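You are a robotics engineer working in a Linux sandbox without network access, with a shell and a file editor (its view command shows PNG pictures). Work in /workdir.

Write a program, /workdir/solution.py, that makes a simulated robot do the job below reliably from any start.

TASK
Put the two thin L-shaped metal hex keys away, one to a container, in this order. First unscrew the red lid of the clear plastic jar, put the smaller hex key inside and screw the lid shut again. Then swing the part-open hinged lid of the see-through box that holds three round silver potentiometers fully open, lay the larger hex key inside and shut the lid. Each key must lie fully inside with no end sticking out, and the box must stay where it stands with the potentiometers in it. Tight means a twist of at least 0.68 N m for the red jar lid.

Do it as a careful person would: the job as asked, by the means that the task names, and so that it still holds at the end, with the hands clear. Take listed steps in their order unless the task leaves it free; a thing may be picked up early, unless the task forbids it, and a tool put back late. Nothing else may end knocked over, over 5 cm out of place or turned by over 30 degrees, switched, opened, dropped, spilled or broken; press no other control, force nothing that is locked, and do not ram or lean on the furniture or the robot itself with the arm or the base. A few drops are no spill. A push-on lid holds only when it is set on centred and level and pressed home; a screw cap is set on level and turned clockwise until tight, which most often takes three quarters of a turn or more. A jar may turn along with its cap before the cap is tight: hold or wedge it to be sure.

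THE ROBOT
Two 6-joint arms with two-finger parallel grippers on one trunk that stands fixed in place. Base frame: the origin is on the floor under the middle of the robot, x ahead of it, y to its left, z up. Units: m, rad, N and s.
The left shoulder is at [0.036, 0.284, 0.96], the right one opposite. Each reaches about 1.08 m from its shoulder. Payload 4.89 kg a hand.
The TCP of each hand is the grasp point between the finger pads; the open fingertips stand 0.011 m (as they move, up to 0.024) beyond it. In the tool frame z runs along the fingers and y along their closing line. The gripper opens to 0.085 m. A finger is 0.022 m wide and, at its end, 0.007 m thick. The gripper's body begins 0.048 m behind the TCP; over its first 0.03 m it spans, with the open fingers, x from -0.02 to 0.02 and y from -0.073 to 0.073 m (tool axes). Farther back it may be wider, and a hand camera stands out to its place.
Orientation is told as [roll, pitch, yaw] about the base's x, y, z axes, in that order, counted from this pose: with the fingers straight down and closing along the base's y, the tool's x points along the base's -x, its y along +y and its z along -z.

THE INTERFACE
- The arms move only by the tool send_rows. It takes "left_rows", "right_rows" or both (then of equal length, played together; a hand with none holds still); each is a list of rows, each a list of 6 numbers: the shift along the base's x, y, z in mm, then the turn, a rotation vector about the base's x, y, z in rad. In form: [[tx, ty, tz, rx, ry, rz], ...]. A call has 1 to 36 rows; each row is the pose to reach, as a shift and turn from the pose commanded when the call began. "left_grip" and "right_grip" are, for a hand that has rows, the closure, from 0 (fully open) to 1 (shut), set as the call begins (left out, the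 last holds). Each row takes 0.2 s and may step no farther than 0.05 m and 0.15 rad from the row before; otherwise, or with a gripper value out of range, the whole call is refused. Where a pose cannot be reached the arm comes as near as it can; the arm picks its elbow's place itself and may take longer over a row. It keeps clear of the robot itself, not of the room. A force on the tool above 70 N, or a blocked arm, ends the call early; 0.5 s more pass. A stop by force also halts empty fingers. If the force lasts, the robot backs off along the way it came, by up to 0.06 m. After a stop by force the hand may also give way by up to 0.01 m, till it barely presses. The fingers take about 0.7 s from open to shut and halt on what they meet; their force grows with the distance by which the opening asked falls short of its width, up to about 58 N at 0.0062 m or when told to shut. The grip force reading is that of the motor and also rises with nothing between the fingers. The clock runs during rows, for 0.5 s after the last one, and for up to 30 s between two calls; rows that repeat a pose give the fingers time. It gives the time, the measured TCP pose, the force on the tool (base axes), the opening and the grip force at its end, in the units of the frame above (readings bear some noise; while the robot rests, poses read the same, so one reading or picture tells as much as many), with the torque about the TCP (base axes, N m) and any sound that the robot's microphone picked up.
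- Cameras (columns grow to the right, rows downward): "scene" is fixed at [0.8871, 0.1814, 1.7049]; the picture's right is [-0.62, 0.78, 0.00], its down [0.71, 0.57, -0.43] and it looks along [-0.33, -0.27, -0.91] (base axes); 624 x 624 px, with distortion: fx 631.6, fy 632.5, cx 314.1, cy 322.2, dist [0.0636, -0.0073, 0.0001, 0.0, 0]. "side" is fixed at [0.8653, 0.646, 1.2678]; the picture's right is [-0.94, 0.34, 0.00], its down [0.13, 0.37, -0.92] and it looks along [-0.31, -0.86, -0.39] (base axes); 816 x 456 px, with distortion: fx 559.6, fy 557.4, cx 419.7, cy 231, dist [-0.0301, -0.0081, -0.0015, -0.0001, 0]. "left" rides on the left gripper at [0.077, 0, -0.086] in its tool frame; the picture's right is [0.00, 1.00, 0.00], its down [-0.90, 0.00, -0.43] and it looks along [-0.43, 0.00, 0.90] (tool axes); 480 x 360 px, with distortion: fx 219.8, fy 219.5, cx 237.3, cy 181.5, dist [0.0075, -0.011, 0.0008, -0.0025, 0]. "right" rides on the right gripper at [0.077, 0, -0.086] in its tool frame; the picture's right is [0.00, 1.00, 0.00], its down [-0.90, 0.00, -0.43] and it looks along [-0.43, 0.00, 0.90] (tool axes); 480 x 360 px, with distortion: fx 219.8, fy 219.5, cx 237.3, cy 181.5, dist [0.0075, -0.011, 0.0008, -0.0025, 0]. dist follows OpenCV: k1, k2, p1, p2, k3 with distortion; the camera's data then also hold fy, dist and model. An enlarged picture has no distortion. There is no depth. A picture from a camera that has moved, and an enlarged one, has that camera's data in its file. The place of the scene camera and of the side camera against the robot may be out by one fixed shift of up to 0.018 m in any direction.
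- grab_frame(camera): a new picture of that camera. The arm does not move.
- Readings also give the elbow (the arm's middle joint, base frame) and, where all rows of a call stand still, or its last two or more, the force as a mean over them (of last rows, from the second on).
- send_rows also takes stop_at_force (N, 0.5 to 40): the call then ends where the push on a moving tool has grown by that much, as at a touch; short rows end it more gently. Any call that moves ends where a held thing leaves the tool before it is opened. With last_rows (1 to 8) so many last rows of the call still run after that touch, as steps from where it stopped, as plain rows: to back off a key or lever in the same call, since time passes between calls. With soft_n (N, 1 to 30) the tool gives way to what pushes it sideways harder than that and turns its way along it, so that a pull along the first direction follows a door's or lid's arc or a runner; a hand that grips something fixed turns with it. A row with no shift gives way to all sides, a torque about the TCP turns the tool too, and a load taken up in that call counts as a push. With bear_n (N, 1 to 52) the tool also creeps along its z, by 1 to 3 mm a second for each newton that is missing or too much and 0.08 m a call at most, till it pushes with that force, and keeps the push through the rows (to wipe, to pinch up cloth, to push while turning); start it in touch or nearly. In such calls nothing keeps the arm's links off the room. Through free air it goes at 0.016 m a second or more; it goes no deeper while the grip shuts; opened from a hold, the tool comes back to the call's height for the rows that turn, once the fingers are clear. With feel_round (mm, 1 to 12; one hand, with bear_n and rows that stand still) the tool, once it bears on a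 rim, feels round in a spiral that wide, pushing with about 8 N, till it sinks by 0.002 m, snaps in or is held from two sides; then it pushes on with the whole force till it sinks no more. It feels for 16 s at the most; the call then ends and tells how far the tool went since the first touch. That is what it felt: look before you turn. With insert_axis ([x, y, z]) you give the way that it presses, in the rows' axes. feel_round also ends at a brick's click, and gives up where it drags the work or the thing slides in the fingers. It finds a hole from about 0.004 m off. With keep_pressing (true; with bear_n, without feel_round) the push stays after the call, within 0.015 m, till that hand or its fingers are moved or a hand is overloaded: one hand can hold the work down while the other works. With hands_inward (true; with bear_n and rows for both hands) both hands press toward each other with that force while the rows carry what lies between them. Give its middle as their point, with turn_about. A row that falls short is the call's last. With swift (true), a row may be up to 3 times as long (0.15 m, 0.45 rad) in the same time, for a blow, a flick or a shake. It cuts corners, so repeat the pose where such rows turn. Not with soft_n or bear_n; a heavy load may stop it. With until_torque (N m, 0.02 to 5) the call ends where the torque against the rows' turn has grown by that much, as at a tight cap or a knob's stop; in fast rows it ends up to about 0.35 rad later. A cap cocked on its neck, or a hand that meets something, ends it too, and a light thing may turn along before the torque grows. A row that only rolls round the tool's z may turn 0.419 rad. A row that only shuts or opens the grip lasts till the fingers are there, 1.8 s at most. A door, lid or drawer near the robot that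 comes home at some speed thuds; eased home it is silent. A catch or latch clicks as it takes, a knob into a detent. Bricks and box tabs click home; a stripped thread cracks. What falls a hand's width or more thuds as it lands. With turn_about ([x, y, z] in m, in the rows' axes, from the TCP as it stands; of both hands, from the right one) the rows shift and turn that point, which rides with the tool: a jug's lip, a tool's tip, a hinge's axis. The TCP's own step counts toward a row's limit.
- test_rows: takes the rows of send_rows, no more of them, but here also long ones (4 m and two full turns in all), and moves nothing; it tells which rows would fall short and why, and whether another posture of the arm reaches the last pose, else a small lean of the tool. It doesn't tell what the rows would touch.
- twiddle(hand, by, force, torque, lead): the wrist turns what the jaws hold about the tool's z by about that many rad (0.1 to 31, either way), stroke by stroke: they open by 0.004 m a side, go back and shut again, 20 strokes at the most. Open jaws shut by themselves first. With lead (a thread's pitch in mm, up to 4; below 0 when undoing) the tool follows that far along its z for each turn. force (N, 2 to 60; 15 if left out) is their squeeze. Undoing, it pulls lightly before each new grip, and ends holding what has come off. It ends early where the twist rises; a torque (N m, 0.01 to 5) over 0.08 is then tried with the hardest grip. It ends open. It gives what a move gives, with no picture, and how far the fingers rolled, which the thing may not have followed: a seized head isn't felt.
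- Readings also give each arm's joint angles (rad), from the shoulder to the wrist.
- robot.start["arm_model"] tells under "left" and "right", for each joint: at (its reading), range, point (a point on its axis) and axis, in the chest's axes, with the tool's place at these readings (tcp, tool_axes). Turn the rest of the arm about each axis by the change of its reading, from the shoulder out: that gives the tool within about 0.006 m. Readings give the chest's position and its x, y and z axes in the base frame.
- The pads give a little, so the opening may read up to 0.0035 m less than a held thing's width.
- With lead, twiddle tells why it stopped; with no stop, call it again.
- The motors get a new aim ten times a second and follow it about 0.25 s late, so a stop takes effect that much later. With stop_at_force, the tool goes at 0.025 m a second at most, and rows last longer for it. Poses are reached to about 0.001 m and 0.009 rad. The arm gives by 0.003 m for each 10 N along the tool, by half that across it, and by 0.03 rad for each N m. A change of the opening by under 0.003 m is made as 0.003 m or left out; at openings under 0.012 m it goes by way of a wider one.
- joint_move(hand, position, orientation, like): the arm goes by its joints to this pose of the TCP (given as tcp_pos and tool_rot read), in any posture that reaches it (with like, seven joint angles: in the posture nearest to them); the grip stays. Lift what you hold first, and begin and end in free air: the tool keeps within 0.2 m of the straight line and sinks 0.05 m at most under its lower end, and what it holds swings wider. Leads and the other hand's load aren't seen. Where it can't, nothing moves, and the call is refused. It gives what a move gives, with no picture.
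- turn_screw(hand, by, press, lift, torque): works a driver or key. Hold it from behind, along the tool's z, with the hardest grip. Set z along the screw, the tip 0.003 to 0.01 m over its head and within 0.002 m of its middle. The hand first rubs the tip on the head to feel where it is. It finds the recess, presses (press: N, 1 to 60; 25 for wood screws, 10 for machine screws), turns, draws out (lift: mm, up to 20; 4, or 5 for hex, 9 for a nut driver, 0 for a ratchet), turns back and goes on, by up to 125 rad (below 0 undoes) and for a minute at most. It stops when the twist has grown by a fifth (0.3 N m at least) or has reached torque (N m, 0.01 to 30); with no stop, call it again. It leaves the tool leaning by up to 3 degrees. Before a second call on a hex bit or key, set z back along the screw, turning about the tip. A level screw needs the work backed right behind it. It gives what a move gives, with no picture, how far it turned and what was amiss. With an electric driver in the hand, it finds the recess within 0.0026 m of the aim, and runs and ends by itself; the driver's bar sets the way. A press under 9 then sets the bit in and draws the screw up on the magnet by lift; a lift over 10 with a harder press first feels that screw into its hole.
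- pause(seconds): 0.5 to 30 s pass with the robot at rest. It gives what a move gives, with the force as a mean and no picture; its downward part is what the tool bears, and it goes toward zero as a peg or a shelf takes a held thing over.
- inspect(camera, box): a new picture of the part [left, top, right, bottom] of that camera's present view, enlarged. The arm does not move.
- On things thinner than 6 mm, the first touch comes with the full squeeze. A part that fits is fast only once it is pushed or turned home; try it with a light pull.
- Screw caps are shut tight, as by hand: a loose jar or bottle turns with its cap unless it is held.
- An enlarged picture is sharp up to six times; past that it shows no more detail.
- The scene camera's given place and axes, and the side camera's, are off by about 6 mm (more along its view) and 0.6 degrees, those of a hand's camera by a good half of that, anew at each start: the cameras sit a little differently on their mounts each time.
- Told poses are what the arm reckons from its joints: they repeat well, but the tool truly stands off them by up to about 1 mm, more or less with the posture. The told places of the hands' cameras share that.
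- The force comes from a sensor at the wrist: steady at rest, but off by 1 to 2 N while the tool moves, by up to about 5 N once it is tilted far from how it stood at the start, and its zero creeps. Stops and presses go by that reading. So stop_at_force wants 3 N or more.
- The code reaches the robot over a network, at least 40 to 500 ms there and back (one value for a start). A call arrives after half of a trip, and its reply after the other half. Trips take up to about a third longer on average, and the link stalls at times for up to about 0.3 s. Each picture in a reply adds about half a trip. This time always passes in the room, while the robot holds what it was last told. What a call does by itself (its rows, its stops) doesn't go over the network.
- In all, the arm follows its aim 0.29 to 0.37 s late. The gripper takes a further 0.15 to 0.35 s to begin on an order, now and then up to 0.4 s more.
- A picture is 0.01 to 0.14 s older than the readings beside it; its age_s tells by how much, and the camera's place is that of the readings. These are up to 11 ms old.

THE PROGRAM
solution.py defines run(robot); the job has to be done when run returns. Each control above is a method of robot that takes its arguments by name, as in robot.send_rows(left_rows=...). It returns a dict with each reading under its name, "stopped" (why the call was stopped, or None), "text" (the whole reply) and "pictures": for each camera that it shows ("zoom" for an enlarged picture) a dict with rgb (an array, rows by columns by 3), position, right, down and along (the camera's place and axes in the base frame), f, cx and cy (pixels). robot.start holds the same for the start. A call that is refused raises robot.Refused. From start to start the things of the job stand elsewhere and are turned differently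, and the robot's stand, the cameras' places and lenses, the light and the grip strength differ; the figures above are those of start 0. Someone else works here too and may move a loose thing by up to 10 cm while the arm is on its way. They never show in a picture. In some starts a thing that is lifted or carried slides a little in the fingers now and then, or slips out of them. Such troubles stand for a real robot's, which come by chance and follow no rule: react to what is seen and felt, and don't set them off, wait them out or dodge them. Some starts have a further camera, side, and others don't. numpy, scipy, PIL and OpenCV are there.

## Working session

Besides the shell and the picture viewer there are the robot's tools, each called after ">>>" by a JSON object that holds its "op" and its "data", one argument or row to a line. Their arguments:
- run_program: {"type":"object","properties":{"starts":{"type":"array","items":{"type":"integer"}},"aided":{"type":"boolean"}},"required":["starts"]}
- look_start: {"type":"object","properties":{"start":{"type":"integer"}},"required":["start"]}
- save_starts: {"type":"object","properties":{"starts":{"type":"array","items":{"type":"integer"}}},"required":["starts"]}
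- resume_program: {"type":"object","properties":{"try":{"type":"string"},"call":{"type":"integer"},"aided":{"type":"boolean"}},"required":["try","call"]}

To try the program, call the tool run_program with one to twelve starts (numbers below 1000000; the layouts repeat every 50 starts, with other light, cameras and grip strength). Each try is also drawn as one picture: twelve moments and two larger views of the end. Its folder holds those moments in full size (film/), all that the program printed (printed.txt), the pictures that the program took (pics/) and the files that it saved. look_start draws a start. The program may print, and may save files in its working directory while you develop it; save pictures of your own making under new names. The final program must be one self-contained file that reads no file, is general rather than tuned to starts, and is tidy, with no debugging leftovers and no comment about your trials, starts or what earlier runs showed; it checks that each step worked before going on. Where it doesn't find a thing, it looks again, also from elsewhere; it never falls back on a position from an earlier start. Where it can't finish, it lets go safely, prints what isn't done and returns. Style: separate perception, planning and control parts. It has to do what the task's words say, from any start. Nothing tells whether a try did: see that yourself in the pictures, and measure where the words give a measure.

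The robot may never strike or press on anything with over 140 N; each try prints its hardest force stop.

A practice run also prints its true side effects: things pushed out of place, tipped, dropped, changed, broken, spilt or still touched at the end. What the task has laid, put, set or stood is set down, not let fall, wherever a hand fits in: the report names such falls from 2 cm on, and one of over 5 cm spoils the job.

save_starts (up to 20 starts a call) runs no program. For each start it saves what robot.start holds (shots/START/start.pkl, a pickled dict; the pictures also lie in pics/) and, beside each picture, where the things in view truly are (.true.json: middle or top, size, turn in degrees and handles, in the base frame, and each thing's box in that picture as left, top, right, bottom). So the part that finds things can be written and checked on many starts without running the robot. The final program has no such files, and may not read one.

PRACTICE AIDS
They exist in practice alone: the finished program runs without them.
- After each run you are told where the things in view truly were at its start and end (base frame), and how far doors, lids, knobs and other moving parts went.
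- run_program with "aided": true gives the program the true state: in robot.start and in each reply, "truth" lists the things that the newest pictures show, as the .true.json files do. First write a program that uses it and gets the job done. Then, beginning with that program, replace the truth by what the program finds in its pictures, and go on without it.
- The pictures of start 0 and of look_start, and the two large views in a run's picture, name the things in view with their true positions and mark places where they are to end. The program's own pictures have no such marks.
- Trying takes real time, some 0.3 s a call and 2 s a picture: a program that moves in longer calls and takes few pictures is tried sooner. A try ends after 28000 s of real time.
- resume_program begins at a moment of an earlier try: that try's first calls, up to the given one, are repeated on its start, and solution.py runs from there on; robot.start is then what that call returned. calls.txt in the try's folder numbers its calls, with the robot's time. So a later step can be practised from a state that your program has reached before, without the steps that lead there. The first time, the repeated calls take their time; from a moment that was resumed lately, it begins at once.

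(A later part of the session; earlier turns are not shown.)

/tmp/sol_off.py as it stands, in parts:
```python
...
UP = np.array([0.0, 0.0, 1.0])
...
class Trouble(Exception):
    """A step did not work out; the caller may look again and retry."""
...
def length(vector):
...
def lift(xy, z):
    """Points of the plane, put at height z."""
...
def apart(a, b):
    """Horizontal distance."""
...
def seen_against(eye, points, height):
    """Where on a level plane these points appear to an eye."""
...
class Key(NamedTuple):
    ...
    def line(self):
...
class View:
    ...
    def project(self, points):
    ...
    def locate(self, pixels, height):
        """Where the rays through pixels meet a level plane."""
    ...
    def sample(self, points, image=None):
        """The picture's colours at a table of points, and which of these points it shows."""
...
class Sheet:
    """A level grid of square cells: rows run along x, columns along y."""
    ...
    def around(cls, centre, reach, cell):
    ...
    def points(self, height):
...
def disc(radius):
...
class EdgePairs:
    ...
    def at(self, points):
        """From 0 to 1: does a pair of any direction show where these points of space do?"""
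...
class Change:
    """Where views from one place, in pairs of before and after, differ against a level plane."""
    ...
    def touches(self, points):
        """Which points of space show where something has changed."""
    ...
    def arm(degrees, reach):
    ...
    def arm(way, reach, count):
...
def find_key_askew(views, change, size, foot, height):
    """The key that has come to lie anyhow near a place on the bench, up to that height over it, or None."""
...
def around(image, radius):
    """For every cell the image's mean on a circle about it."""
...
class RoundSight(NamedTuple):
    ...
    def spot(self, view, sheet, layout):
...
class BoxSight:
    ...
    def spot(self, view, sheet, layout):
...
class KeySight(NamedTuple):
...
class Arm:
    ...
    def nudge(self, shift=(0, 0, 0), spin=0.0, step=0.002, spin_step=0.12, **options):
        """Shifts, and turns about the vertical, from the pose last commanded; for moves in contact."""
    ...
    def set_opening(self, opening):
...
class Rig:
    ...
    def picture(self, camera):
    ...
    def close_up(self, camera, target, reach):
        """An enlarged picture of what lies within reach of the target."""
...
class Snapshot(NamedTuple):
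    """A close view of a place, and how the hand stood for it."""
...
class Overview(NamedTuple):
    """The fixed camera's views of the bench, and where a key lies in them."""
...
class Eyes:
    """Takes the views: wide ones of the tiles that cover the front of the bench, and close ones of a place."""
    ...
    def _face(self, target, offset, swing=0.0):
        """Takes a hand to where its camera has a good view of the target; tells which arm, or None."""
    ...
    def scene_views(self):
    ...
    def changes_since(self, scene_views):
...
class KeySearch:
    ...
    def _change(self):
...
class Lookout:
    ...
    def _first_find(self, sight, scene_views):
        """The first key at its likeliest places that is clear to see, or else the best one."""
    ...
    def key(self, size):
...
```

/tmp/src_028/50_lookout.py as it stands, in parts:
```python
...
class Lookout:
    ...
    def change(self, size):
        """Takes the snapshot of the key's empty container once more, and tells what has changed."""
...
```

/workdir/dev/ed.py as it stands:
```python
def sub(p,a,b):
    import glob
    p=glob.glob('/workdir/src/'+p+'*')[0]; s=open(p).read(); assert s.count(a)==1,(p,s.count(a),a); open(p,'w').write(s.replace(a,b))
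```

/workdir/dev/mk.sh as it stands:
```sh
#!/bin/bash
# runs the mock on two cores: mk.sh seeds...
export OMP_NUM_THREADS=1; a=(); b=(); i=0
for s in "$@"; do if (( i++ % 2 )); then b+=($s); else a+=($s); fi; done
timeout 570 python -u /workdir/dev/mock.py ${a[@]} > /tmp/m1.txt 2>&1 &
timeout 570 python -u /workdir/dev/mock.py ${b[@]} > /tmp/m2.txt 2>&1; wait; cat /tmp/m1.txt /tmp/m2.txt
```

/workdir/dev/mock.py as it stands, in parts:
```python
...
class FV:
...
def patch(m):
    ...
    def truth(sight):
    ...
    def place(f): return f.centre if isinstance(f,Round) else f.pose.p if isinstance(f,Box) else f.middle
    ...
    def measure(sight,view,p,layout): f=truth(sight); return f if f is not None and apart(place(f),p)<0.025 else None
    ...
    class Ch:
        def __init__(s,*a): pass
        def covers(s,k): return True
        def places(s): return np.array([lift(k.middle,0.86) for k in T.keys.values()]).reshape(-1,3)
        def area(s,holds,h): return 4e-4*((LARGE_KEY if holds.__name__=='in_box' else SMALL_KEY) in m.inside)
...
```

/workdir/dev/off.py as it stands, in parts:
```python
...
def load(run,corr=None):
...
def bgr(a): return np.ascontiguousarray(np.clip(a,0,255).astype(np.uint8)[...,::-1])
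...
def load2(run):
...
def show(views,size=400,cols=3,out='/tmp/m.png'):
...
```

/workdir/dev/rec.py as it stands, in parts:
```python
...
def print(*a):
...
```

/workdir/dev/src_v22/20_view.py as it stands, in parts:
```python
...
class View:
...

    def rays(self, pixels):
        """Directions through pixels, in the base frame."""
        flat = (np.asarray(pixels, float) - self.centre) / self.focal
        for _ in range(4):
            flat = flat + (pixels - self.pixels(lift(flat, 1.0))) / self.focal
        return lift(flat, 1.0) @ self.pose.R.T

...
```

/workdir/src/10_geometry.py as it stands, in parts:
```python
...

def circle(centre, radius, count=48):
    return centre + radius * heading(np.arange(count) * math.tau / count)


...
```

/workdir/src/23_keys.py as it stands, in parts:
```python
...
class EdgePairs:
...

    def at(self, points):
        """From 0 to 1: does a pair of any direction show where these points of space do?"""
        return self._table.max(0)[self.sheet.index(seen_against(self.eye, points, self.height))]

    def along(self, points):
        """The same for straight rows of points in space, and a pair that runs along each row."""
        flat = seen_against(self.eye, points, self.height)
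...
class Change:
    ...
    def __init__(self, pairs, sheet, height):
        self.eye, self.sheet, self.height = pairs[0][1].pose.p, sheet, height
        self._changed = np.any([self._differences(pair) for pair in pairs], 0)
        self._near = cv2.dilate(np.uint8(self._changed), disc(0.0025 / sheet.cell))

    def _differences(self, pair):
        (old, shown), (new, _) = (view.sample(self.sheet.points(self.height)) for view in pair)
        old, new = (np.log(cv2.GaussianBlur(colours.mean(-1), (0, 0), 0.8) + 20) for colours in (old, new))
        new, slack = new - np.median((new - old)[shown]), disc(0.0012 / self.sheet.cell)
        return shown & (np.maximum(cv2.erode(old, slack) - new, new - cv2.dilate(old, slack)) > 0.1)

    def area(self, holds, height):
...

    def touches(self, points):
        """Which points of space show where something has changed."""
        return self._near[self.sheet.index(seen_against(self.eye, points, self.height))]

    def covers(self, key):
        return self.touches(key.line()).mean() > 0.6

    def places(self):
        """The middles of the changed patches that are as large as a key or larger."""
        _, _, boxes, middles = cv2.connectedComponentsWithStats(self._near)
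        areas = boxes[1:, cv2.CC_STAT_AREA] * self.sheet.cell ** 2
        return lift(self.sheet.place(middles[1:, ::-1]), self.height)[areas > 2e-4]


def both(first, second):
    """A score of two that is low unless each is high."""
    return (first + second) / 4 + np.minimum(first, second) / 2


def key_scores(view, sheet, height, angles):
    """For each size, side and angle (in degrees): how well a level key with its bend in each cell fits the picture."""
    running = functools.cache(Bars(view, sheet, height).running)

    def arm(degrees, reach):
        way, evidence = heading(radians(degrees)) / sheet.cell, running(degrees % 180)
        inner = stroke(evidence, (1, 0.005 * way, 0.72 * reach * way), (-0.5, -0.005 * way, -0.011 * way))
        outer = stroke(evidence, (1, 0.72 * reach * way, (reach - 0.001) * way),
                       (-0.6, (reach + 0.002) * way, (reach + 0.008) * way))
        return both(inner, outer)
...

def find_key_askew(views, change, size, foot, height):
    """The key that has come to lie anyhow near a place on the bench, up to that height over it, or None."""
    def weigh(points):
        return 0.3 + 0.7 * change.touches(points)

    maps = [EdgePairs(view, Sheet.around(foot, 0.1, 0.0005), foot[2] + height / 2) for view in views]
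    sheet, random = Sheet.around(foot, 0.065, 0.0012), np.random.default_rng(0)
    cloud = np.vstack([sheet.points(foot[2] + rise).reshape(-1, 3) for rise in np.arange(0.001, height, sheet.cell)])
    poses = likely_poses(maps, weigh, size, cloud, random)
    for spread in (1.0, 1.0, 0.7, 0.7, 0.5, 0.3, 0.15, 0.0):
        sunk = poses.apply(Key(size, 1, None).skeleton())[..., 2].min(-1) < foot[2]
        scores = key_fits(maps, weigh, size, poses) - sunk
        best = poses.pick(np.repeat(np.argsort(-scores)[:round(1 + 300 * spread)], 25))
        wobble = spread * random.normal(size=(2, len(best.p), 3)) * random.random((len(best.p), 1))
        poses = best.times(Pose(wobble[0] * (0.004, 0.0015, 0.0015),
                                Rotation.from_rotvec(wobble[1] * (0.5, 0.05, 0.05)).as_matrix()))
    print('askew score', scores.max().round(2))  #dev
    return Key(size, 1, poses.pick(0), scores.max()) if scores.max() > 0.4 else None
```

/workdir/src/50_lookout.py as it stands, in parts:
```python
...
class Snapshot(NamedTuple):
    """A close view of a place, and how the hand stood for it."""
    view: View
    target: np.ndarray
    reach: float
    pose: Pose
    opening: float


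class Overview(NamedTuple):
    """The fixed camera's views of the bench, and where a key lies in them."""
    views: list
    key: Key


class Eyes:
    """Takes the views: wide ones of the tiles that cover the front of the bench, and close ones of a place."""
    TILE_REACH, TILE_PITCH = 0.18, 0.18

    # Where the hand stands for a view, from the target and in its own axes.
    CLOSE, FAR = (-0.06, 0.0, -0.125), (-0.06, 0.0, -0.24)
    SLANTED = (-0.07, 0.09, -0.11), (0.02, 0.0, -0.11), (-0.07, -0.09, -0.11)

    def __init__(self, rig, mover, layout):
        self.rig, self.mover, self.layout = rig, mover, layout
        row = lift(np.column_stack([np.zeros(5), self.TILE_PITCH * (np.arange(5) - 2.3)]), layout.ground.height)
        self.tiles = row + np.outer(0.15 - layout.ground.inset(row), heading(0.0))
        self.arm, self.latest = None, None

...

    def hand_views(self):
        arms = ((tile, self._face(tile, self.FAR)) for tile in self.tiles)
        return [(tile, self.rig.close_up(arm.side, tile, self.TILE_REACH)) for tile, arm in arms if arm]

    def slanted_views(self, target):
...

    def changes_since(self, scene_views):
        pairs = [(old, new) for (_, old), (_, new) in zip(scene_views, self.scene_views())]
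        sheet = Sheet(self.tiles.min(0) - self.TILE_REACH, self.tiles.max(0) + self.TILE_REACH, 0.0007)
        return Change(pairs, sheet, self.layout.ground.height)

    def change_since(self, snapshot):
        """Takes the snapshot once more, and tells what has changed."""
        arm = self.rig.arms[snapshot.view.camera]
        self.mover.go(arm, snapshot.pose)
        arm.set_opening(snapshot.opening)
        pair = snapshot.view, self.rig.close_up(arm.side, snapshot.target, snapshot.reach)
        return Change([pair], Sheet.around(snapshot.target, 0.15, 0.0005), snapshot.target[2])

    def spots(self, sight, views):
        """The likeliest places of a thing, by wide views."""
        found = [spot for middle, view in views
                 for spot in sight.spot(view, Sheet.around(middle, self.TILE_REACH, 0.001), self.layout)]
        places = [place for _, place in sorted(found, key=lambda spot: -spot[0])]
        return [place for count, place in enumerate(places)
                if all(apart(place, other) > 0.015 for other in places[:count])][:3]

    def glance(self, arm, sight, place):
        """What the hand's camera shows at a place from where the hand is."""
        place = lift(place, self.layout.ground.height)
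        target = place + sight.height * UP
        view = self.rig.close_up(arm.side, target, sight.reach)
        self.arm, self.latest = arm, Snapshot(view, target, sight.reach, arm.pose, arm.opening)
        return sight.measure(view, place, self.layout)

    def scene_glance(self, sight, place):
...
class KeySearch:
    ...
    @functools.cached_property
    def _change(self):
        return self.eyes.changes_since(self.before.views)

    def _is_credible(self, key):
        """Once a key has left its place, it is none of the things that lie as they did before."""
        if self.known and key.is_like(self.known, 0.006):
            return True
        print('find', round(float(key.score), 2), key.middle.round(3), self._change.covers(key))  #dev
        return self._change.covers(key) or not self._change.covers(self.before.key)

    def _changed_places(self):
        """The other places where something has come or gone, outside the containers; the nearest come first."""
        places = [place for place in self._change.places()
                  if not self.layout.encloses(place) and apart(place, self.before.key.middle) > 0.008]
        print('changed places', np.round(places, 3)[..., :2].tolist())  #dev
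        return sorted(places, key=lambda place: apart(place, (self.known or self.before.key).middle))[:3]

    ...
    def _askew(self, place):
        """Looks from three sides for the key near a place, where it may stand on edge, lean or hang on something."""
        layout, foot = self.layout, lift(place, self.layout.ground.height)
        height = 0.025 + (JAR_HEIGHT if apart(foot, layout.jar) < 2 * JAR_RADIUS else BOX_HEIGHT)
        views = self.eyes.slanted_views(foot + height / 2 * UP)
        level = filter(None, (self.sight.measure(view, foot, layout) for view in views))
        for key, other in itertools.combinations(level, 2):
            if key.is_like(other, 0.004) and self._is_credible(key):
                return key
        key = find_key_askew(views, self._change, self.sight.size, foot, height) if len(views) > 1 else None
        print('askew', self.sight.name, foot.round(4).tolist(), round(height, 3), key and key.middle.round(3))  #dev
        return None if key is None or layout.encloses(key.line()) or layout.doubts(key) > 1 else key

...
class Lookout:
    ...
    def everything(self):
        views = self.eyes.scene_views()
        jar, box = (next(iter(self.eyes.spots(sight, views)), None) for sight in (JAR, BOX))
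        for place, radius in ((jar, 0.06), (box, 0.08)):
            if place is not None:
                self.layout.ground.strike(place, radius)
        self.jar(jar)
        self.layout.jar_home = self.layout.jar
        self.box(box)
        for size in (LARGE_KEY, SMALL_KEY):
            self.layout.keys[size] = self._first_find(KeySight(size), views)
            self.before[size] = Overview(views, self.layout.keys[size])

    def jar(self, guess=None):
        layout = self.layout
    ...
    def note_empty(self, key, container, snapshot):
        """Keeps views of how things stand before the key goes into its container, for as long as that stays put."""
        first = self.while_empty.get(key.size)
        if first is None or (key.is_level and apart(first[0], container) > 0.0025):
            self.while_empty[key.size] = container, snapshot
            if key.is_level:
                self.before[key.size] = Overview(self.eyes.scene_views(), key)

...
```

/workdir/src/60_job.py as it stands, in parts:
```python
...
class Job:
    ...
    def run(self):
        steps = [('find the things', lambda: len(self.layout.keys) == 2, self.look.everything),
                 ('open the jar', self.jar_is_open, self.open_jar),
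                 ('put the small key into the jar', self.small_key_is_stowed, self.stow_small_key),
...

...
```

```bash
cd /workdir; cat > /tmp/e1.py <<'E'
exec(open('/workdir/dev/ed.py').read())
sub('23','''        self._changed = np.any([self._differences(pair) for pair in pairs], 0)
        self._near = cv2.dilate(np.uint8(self._changed), disc(0.0025 / sheet.cell))

    def _differences(self, pair):
        (old, shown), (new, _) = (view.sample(self.sheet.points(self.height)) for view in pair)
        old, new = (np.log(cv2.GaussianBlur(colours.mean(-1), (0, 0), 0.8) + 20) for colours in (old, new))
        new, slack = new - np.median((new - old)[shown]), disc(0.0012 / self.sheet.cell)
        return shown & (np.maximum(cv2.erode(old, slack) - new, new - cv2.dilate(old, slack)) > 0.1)
''','''        shown, self._changed = np.any([self._compare(pair) for pair in pairs], 0)
        self._near = cv2.dilate(np.uint8(self._changed), disc(0.0025 / sheet.cell))
        self._shown = np.pad(shown[1:-1, 1:-1], 1)

    def _compare(self, pair):
        """Which cells both views show, and which of these differ."""
        colours, shown = zip(*(view.sample(self.sheet.points(self.height)) for view in pair))
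        old, new = (np.log(cv2.GaussianBlur(image.mean(-1), (0, 0), 0.8) + 20) for image in colours)
        shown, slack = np.all(shown, 0), disc(0.0012 / self.sheet.cell)
        new = new - (np.median((new - old)[shown]) if shown.any() else 0)
        return shown, shown & (np.maximum(cv2.erode(old, slack) - new, new - cv2.dilate(old, slack)) > 0.1)
''')
sub('23','''    def touches(self, points):
        """Which points of space show where something has changed."""
        return self._near[self.sheet.index(seen_against(self.eye, points, self.height))]

    def covers(self, key):
        return self.touches(key.line()).mean() > 0.6

''','''    def at(self, points):
        """Which points of space the views show, and which of these they show where something has changed."""
        index = self.sheet.index(seen_against(self.eye, points, self.height))
        return self._shown[index], self._shown[index] & (self._near[index] > 0)

''')
sub('23','''        return lift(self.sheet.place(middles[1:, ::-1]), self.height)[areas > 2e-4]

''','''        return lift(self.sheet.place(middles[1:, ::-1]), self.height)[areas > 2e-4]


class Changes(list):
    """The change as seen from several places. What none of them shows may have changed as well."""

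    def may_touch(self, points):
        shown, changed = np.any([change.at(points) for change in self], 0)
        return changed | ~shown

    def may_cover(self, key):
        return self.may_touch(key.line()).mean() > 0.6

    def places(self):
        return distinct(np.vstack([change.places() for change in self]), 0.015)

''')
sub('23','def find_key_askew(views, change,','def find_key_askew(views, changes,')
sub('23','0.7 * change.touches(points)','0.7 * changes.may_touch(points)')
sub('10','''def circle(centre''','''def distinct(places, gap):
    """The places, without those that lie within that gap of an earlier one."""
    return [place for count, place in enumerate(places) if all(apart(place, other) > gap for other in places[:count])]


def circle(centre''')
sub('20','''    def rays(self, pixels):''','''    def frames(self, points):
        """Do all these points lie within the picture?"""
        return (abs(self.project(points) / self.size - 0.5) < 0.5).all()

    def rays(self, pixels):''')
sub('50','''    """A close view of a place, and how the hand stood for it."""''','''    """A hand camera's view of a place, and how the hand stood for it."""''')
sub('50','''    """The fixed camera's views of the bench, and where a key lies in them."""
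    views: list
    key: Key''','''    """The fixed camera's views of the bench, the hands' snapshots of what it misses, and where a key lies in them."""
    views: list
    snapshots: list
    key: Key''')
sub('50','''    def hand_views(self):
        arms = ((tile, self._face(tile, self.FAR)) for tile in self.tiles)
        return [(tile, self.rig.close_up(arm.side, tile, self.TILE_REACH)) for tile, arm in arms if arm]
''','''    def _snapshot(self, arm, target, reach):
        return Snapshot(self.rig.close_up(arm.side, target, reach), target, reach, arm.pose, arm.opening)

    def _tile_snapshots(self, tiles):
        arms = ((tile, self._face(tile, self.FAR)) for tile in tiles)
        return [self._snapshot(arm, tile, self.TILE_REACH) for tile, arm in arms if arm]

    def hand_views(self):
        return [(snapshot.target, snapshot.view) for snapshot in self._tile_snapshots(self.tiles)]

    def outer_snapshots(self):
        """Snapshots of the tiles that reach beyond the fixed camera's picture."""
        scene = self.rig.first_views['scene']
        return self._tile_snapshots(tile for tile in self.tiles if not scene.frames(circle(tile, 0.11)))
''')
sub('50','''    def changes_since(self, scene_views):
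        pairs = [(old, new) for (_, old), (_, new) in zip(scene_views, self.scene_views())]
        sheet = Sheet(self.tiles.min(0) - self.TILE_REACH, self.tiles.max(0) + self.TILE_REACH, 0.0007)
        return Change(pairs, sheet, self.layout.ground.height)
''','''    def changes_since(self, overview):
        pairs = [(old, new) for (_, old), (_, new) in zip(overview.views, self.scene_views())]
        sheet = Sheet(self.tiles.min(0) - self.TILE_REACH, self.tiles.max(0) + self.TILE_REACH, 0.0007)
        return Changes([Change(pairs, sheet, self.layout.ground.height), *map(self.change_since, overview.snapshots)])
''')
sub('50','Sheet.around(snapshot.target, 0.15, 0.0005)','Sheet.around(snapshot.target, self.TILE_REACH, 0.0005)')
sub('50','''        places = [place for _, place in sorted(found, key=lambda spot: -spot[0])]
        return [place for count, place in enumerate(places)
                if all(apart(place, other) > 0.015 for other in places[:count])][:3]
''','''        return distinct([place for _, place in sorted(found, key=lambda spot: -spot[0])], 0.015)[:3]
''')
sub('50','''        target = place + sight.height * UP
        view = self.rig.close_up(arm.side, target, sight.reach)
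        self.arm, self.latest = arm, Snapshot(view, target, sight.reach, arm.pose, arm.opening)
        return sight.measure(view, place, self.layout)
''','''        self.arm, self.latest = arm, self._snapshot(arm, place + sight.height * UP, sight.reach)
        return sight.measure(self.latest.view, place, self.layout)
''')
sub('50','''    def _change(self):
        return self.eyes.changes_since(self.before.views)''','''    def _changes(self):
        return self.eyes.changes_since(self.before)''')
sub('50','''self._change.covers(key))  #dev
        return self._change.covers(key) or not self._change.covers(self.before.key)''','''self._changes.may_cover(key))  #dev
        return self._changes.may_cover(key) or not self._changes.may_cover(self.before.key)''')
sub('50','self._change.places()','self._changes.places()')
sub('50','find_key_askew(views, self._change,','find_key_askew(views, self._changes,')
sub('50','''            self.layout.keys[size] = self._first_find(KeySight(size), views)
            self.before[size] = Overview(views, self.layout.keys[size])
''','''            self.layout.keys[size] = self._first_find(KeySight(size), views)
        snapshots = self.eyes.outer_snapshots()
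        self.before = {size: Overview(views, snapshots, key) for size, key in self.layout.keys.items()}
''')
sub('50','''                self.before[key.size] = Overview(self.eyes.scene_views(), key)''','''                snapshots = self.eyes.outer_snapshots()
                self.before[key.size] = Overview(self.eyes.scene_views(), snapshots, key)''')
s=open('/workdir/dev/mock.py').read()
s=s.replace("        def covers(s,k): return True\n","        def at(s,p): return np.ones((2,)+p.shape[:-1],bool)\n")
open('/workdir/dev/mock.py','w').write(s)
E
python /tmp/e1.py && python dev/build.py && SLIP=0.3 dev/mk.sh 0 1 2 3 44 52
```

```text
2600 lines
0 184 calls 58 pics 1815 rows 11s 2   
2 191 calls 65 pics 1787 rows 11s 2   
44 192 calls 64 pics 1786 rows 11s 2   
1 171 calls 52 pics 1540 rows 9s 2   
3 203 calls 68 pics 1990 rows 12s 2   
52 216 calls 75 pics 2098 rows 14s 2   
```

```bash
cd /workdir; python - <<'E'
exec(open('/workdir/dev/ed.py').read())
sub('60',"lambda: len(self.layout.keys) == 2,","lambda: len(self.look.before) == 2,")
E
python dev/build.py rec
```

```text
2662 lines
```

>>> {"op": "run_program", "data": {
  "starts": [202,244],
  "aided": true
}}

```text
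start 202: the program ran to its end; ended at 1080 s after 425 calls; force stops 0; side effects: none; picture: runs/034_start202/film.png
truly, at the start (base frame, m): plastic jar middle [0.82, -0.17, 0.903], turned -90.0 degrees; small hex key middle [0.715, -0.249, 0.862], turned 178.0 degrees; clear box lid middle [0.831, 0.03, 0.922], turned to 49.7 degrees (shut 0.0, open 120.0); large hex key middle [0.691, -0.086, 0.862], turned 3.0 degrees; clear parts box middle [0.82, 0.03, 0.878], turned -90.0 degrees; red jar lid middle [0.82, -0.17, 0.94], turned -90.0 degrees
truly, at the end (base frame, m): plastic jar middle [0.82, -0.169, 0.903], turned -91.0 degrees; small hex key middle [0.807, -0.172, 0.866], turned 15.0 degrees; clear box lid middle [0.819, 0.03, 0.898], turned to -0.0 degrees (shut 0.0, open 120.0); large hex key middle [0.817, 0.022, 0.877], turned 110.0 degrees; clear parts box middle [0.82, 0.03, 0.878], turned -90.0 degrees; long clamp handle middle [0.603, 0.627, 1.015], turned to -100.0 degrees (shut -540.0, open 1440.0); long clamp head middle [0.611, 0.62, 0.947], slid to 0.0 (shut -0.04, open 0.039); long clamp jaw middle [0.596, 0.63, 0.911], slid to -0.0005 (shut -0.003, open 0.008); vice jaw middle [0.621, 0.42, 0.812], slid to -0.0 (shut 0.0, open 0.1); long bass pickup middle [0.448, 0.816, 0.929], turned -90.0 degrees; black bass bridge middle [0.396, 0.778, 0.915], turned -87.0 degrees
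truly, parts that move: clear box lid turns from 0 (shut) to 120 (open) degrees: 49.7 at the start, -0 to 120 on the way, -0 at the end; long clamp handle turns from -540 (shut) to 1440 (open) degrees: -100 at the start, -100 to -100 on the way, -100 at the end; long clamp head slides from -40 (shut) to 39 (open) mm: 0 at the start, 0 to 0 on the way, 0 at the end; long clamp jaw slides from -3 (shut) to 8 (open) mm: -0.5 at the start, -0.5 to -0.5 on the way, -0.5 at the end; vice jaw slides from 0 (shut) to 100 (open) mm: -0 at the start, -0 to -0 on the way, -0 at the end; potentiometer shaft turns from 0 (shut) to 300 (open) degrees: -0 at the start, -0 to -0 on the way, 0 at the end; potentiometer shaft turns from 0 (shut) to 300 (open) degrees: 0 at the start, 0 to 0 on the way, 0 at the end; potentiometer shaft turns from 0 (shut) to 300 (open) degrees: -0 at the start, -0 to -0 on the way, 0 at the end

start 244: the program ran to its end; ended at 669 s after 308 calls; force stops 0; side effects: none; picture: runs/034_start244/film.png
truly, at the start (base frame, m): plastic jar middle [0.77, -0.22, 0.903], turned -90.0 degrees; small hex key middle [0.635, -0.012, 0.862], turned -168.0 degrees; clear box lid middle [0.781, -0.02, 0.922], turned to 49.7 degrees (shut 0.0, open 120.0); large hex key middle [0.75, 0.124, 0.862], turned -52.0 degrees; clear parts box middle [0.77, -0.02, 0.878], turned -90.0 degrees; tape hook middle [0.693, 0.302, 0.872], slid to -0.0 (shut 0.0, open 0.045); small tape measure middle [0.715, 0.334, 0.873], turned -90.0 degrees; vice jaw middle [0.571, 0.37, 0.812], slid to -0.0 (shut 0.0, open 0.1); long clamp handle middle [0.553, 0.577, 1.015], turned to -100.0 degrees (shut -540.0, open 1440.0); potentiometer shaft middle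 [0.773, 0.012, 0.887], turned to -0.0 degrees (shut 0.0, open 300.0); volume potentiometer middle [0.77, 0.012, 0.873], turned -90.0 degrees; potentiometer shaft middle [0.773, -0.019, 0.887], turned to 0.0 degrees (shut 0.0, open 300.0); red jar lid middle [0.77, -0.22, 0.94], turned -90.0 degrees; long clamp head middle [0.561, 0.57, 0.947], slid to 0.0 (shut -0.04, open 0.039); vice handle middle [0.57, 0.362, 0.767], turned to -0.0 degrees (shut 0.0, open 4500.0); volume potentiometer middle [0.77, -0.02, 0.873], turned -82.0 degrees
truly, at the end (base frame, m): plastic jar middle [0.769, -0.221, 0.903], turned -92.0 degrees; small hex key middle [0.775, -0.222, 0.872], turned 117.0 degrees; clear box lid middle [0.769, -0.02, 0.898], turned to -0.0 degrees (shut 0.0, open 120.0); large hex key middle [0.78, -0.025, 0.866], turned 62.0 degrees; clear parts box middle [0.77, -0.02, 0.878], turned -90.0 degrees; long clamp handle middle [0.553, 0.577, 1.015], turned to -100.0 degrees (shut -540.0, open 1440.0); long clamp head middle [0.561, 0.57, 0.947], slid to 0.0 (shut -0.04, open 0.039); long clamp jaw middle [0.546, 0.58, 0.911], slid to -0.0005 (shut -0.003, open 0.008); long bass pickup middle [0.398, 0.766, 0.929], turned -90.0 degrees; black bass bridge middle [0.346, 0.728, 0.915], turned -87.0 degrees; vice jaw middle [0.571, 0.37, 0.812], slid to -0.0 (shut 0.0, open 0.1); long bar clamp middle [0.536, 0.594, 0.8], turned -90.0 degrees; oak routing template middle [0.497, 0.768, 0.912], turned -90.0 degrees; bass guitar body middle [0.505, 0.729, 0.893], turned -90.0 degrees; tape hook middle [0.693, 0.302, 0.872], slid to -0.0 (shut 0.0, open 0.045); small tape measure middle [0.715, 0.334, 0.873], turned -90.0 degrees
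truly, parts that move: clear box lid turns from 0 (shut) to 120 (open) degrees: 49.7 at the start, -0 to 118.3 on the way, -0 at the end; tape hook slides from 0 (shut) to 45 (open) mm: -0 at the start, -0 to -0 on the way, -0 at the end; vice jaw slides from 0 (shut) to 100 (open) mm: -0 at the start, -0 to -0 on the way, -0 at the end; long clamp handle turns from -540 (shut) to 1440 (open) degrees: -100 at the start, -100 to -100 on the way, -100 at the end; potentiometer shaft turns from 0 (shut) to 300 (open) degrees: -0 at the start, -0 to -0 on the way, 0 at the end; potentiometer shaft turns from 0 (shut) to 300 (open) degrees: 0 at the start, 0 to 0 on the way, 0 at the end; long clamp head slides from -40 (shut) to 39 (open) mm: 0 at the start, 0 to 0 on the way, 0 at the end; vice handle turns from 0 (shut) to 4500 (open) degrees: -0 at the start, -0 to -0 on the way, -0 at the end
```

```bash
cd /workdir; for r in 034_start202 034_start244; do echo == $r; cut -c1-230 runs/$r/out.txt; done
```

```text
== 034_start202
#46 Done: find the things.
#54 holder sees [-0.2 -1.1 89. ]
#91 Done: open the jar.
#112 hover look 0.8 1.93
#131 Trouble with "put the small key into the jar": the right hand did not get to [ 0.814 -0.179  1.   ]: stopped in row 14 (right hand): the held thing left the tool; the commanded pose is now the measured one.
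#147 changed places [[0.881, -0.285]]
#149 find 0.45 [ 0.881 -0.284  0.861] True
#159 hover look 2.0 4.52
#186 changed 398
#186 Done: put the small key into the jar.
#193 holder sees [-0.7 -0.3 69. ]
#220 bound in stroke 2
#228 The jar lid is tightened with 1.10 N m.
#237 Done: screw the jar shut.
#240 flap 48.5
#246 flap 120.0
#246 Done: open the box.
#267 hover look None 2.12
#286 Trouble with "lay the large key into the box": the left hand did not get to [0.811 0.03  0.929]: stopped in row 24 (left hand): the held thing left the tool; the commanded pose is now the measured one.
#303 changed places [[0.763, -0.027]]
#311 askew score 0.53
#311 askew large hex key [0.7853, -0.0061, 0.8594] 0.061 [ 0.762 -0.026  0.865]
#328 changed places [[0.763, -0.027]]
#336 askew score 0.61
#336 askew large hex key [0.7616, -0.026, 0.8594] 0.061 [ 0.762 -0.026  0.865]
#367 changed places []
#373 askew score 0.63
#373 askew large hex key [0.7096, -0.0974, 0.8594] 0.061 [ 0.707 -0.093  0.866]
#374 clearing False False True True
#394 find 0.47 [ 0.712 -0.102  0.861] True
#400 hover look 2.2 2.16
#414 changed 584
#414 Done: lay the large key into the box.
#415 flap 120.0
#420 pressed at 0.03958345090023374
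#423 flap 3.3
#423 Done: shut the box.
#425 Done: draw the hands back.
== 034_start244
#46 Done: find the things.
#54 holder sees [-1.4 -1.2 89. ]
#92 Done: open the jar.
#111 hover look 1.7 1.98
#140 changed 377
#140 Done: put the small key into the jar.
#147 holder sees [-1.5 -1.1 69. ]
#174 bound in stroke 2
#183 The jar lid is tightened with 1.14 N m.
#192 Done: screw the jar shut.
#194 flap 48.9
#200 flap 118.0
#200 Done: open the box.
#219 hover look 2.5 2.03
#225 Trouble with "lay the large key into the box": the large hex key is not in the left hand.
#240 hover look 1.9 2.03
#248 Trouble with "lay the large key into the box": the left hand did not get to [ 0.761 -0.02   0.93 ]: stopped in row 15 (left hand): the held thing left the tool; the commanded pose is now the measured one.
#262 changed places [[0.721, -0.021]]
#264 find 0.53 [ 0.719 -0.02   0.862] True
#274 hover look None 3.01
#298 changed 410
#298 Done: lay the large key into the box.
#299 flap 118.3
#304 pressed at 0.03733665152739285
#307 flap 1.7
#307 Done: shut the box.
#308 Done: draw the hands back.
```

```bash
cd /workdir; cat > /tmp/d3.py <<'E'
exec(open('/workdir/dev/off.py').read())
ims=[]
for run in sys.argv[1:]:
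    V,L=load2(run); E=Eyes(None,None,L)
    olds=[v for k,v in V.items() if '_tile_snapshots' in v.tag and 'outer' in v.tag]
    news=[v for k,v in V.items() if 'changes_since/change_since' in v.tag]
    for n in news:
        o=[v for v in olds if v.call<n.call and v.camera==n.camera and length(v.tool.p-n.tool.p)<0.004]
        if not o: print('no pair',n.call); continue
        o=o[-1]; c=n.locate(n.size/2,L.ground.height); t=min(E.tiles,key=lambda t:apart(t,c))
        ch=Change([(o,n)],Sheet.around(t,0.18,0.0005),t[2])
        print(run,o.call,n.call,'shown %.2f'%ch._shown.mean(),'changed px',ch._changed.sum(),np.round(ch.places(),3)[:,:2].tolist())
        im=bgr(n.sample(ch.sheet.points(t[2]))[0]); im[~ch._shown]//=4; im[ch._changed]=(0,255,0); ims.append(im)
show(ims[:12],size=400,cols=4)
E
python /tmp/d3.py 034_start202 034_start244; cat dev/droptest.py; cat dev/build.py
```

```text
034_start202 99 144 shown 0.78 changed px 1872 [[0.715, -0.252], [0.881, -0.285]]
034_start202 101 147 shown 0.79 changed px 1638 [[0.713, -0.248], [0.88, -0.283]]
034_start202 253 300 shown 0.78 changed px 51 []
034_start202 255 303 shown 0.79 changed px 2068 [[0.696, -0.083]]
034_start202 253 325 shown 0.78 changed px 91 []
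034_start202 255 328 shown 0.79 changed px 2075 [[0.696, -0.083]]
034_start202 253 364 shown 0.78 changed px 172 []
034_start202 255 367 shown 0.79 changed px 3446 [[0.701, -0.087]]
034_start202 253 391 shown 0.78 changed px 17 []
034_start202 255 394 shown 0.79 changed px 3697 [[0.703, -0.092]]
034_start244 207 262 shown 0.77 changed px 36 []
# ---- practice only: lets a key go at the wall of the box or the lid's edge and tests how it is got back ----
def _run(robot):
    rig = Rig(robot); job = Job(rig, survey(rig)); look, layout, mover = job.look, job.layout, job.mover
    rng = np.random.default_rng(int(1e6 * rig.arms['left'].pose.p[0] + 1e6*rig.readings['t']) % 1000)
    job.achieve('find the things', lambda: len(layout.keys) == 2, look.everything)
    def there_and_back():
        home = layout.jar_home
        for target in (home + (0.02, -0.06, 0), home):
            layout.jar_home = target
            try: job.put_jar_back(); print('JAR', (1000 * (layout.jar - target)).round(1))
            except Trouble as t: print('trouble', t); job.recover()
    job.achieve('open the jar', job.jar_is_open, job.open_jar)
    for size in (SMALL_KEY, LARGE_KEY):
        drops = fails = 0
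        if size is LARGE_KEY: job.achieve('open the box', job.box_is_open, job.open_box)
        n0 = robot.n
        while fails < 4 and robot.n < n0 + (330 if size is SMALL_KEY else 450):
            try:
                if size is LARGE_KEY:
                    if drops and job.key_is_in(size, layout.in_box, POT_HEIGHT): print('IN', robot.truth[size.name]); break
                    look.box()
                else: look.loose_lid(); look.jar()
                arm = job.fetch_key(size, layout.box.pose.p if size is LARGE_KEY else layout.jar); fails = 0
                held = arm.load.key
                if drops == (4 if size is SMALL_KEY else 7): job.lay_aside(arm, arm); break
                for _ in range(300):
                    a = rng.uniform(0.5, 1.5) * math.pi; way = heading(a)
                    edge = way * (BOX_HALF / abs(way[:2])).min() + way * (0.005 + rng.normal() * 0.003)
                    axes = about_z(rng.uniform(0, 7)) @ arm.pose.R
                    spot = layout.box.pose.apply(edge) + (BOX_HEIGHT + 0.011) * UP if size is LARGE_KEY else layout.lid + heading(2 * a if layout.ground.inset(layout.lid) > 0.13 else a - math.pi) * (LID_RADIUS + 0.003 + 0.003 * rng.normal()) + 0.01 * UP
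                    pose = Pose(spot - axes @ held.middle, axes)
                    if margin_of(arm, mover.relief(), pose, np.vstack([hand_points(0.02), held.line()])): break
                mover.go(arm, pose); arm.set_opening(0.012); job.leave_load(arm, layout.ground.height); arm.nudge(0.04 * UP, step=0.01)
                drops += 1; t = robot.truth[size.name]; print('DROP', size.name, layout.box.pose.p.round(4).tolist(), round(float(bearing(layout.box.pose.R[:,0])),3), t['centre'], t['tilt'])
            except Trouble as t:
                print('trouble', t); job.recover(); fails += 1
import sys
def build(names,out='/workdir/solution.py',extra=()):
    parts=[open(f'/workdir/src/{n}.py').read().strip('\n') for n in names]+[open(f'/workdir/dev/{n}.py').read().strip('\n') for n in extra]
    s=''
    for i,p in enumerate(parts): s+=p+'\n\n\n'
    s=s.rstrip('\n')+'\n'
    if not extra and out: s=''.join(l for l in s.splitlines(True) if not l.rstrip().endswith('#dev'))
    if out: open(out,'w').write(s)
    return s
if __name__=='__main__':
    import glob,os
    names=sorted(os.path.basename(f)[:-3] for f in glob.glob('/workdir/src/*.py'))
    s=build(names,extra=sys.argv[1:]); compile(s,'solution.py','exec'); print(len(s.split('\n')),'lines')
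```

View /tmp/m.png

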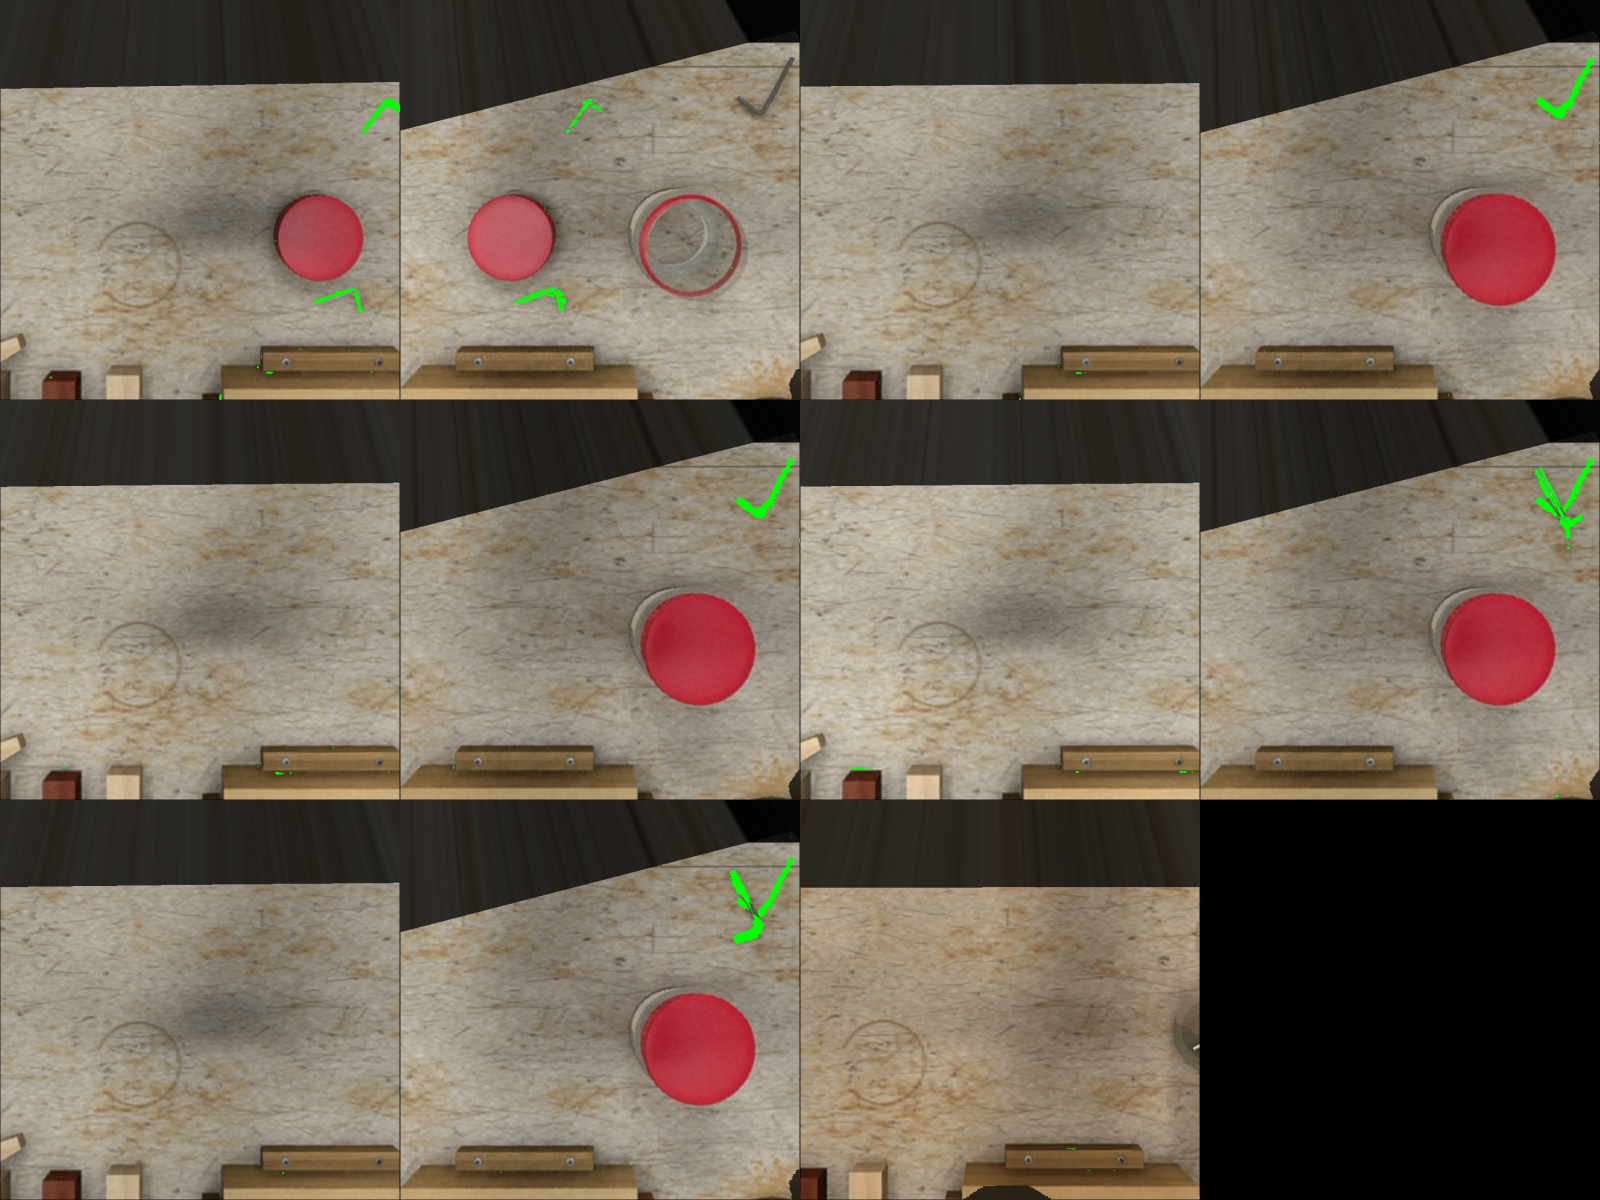

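```bash
cd /workdir; python - <<'E'
exec(open('/workdir/dev/ed.py').read())
sub('50',"(-0.06, 0.0, -0.24)","(-0.01, 0.0, -0.24)")
E
cat > dev/blindtest.py <<'E'
# ---- practice only: lets a key go just after it was lifted, and tests how it is got back ----
_lift_off=lift_off; _drops={}
def lift_off(arm, load):
    import sys
    _lift_off(arm, load)
    who=(load.name, sys._getframe(1).f_code.co_name)
    if load.key and _drops.get(who,0) < {('small hex key','take_by_the_end'):3,('large hex key','pinch'):1}.get(who,0):
        _drops[who]=_drops.get(who,0)+1
        if _drops[who]==1 and who[1]!='pinch': arm.nudge(-0.017*UP)
        arm.set_opening(0.012); t=_R[0].truth[load.name]; print('DROP',load.name,t['centre'],t['tilt'])
        raise Trouble('dropped on purpose')
E
grep -n "^HOVER\|HOVER *=" src/*.py; python dev/build.py rec blindtest
```

```text
src/31_routes.py:30:HOVER, TOP_LEVEL = 0.025, 0.24
2675 lines
```

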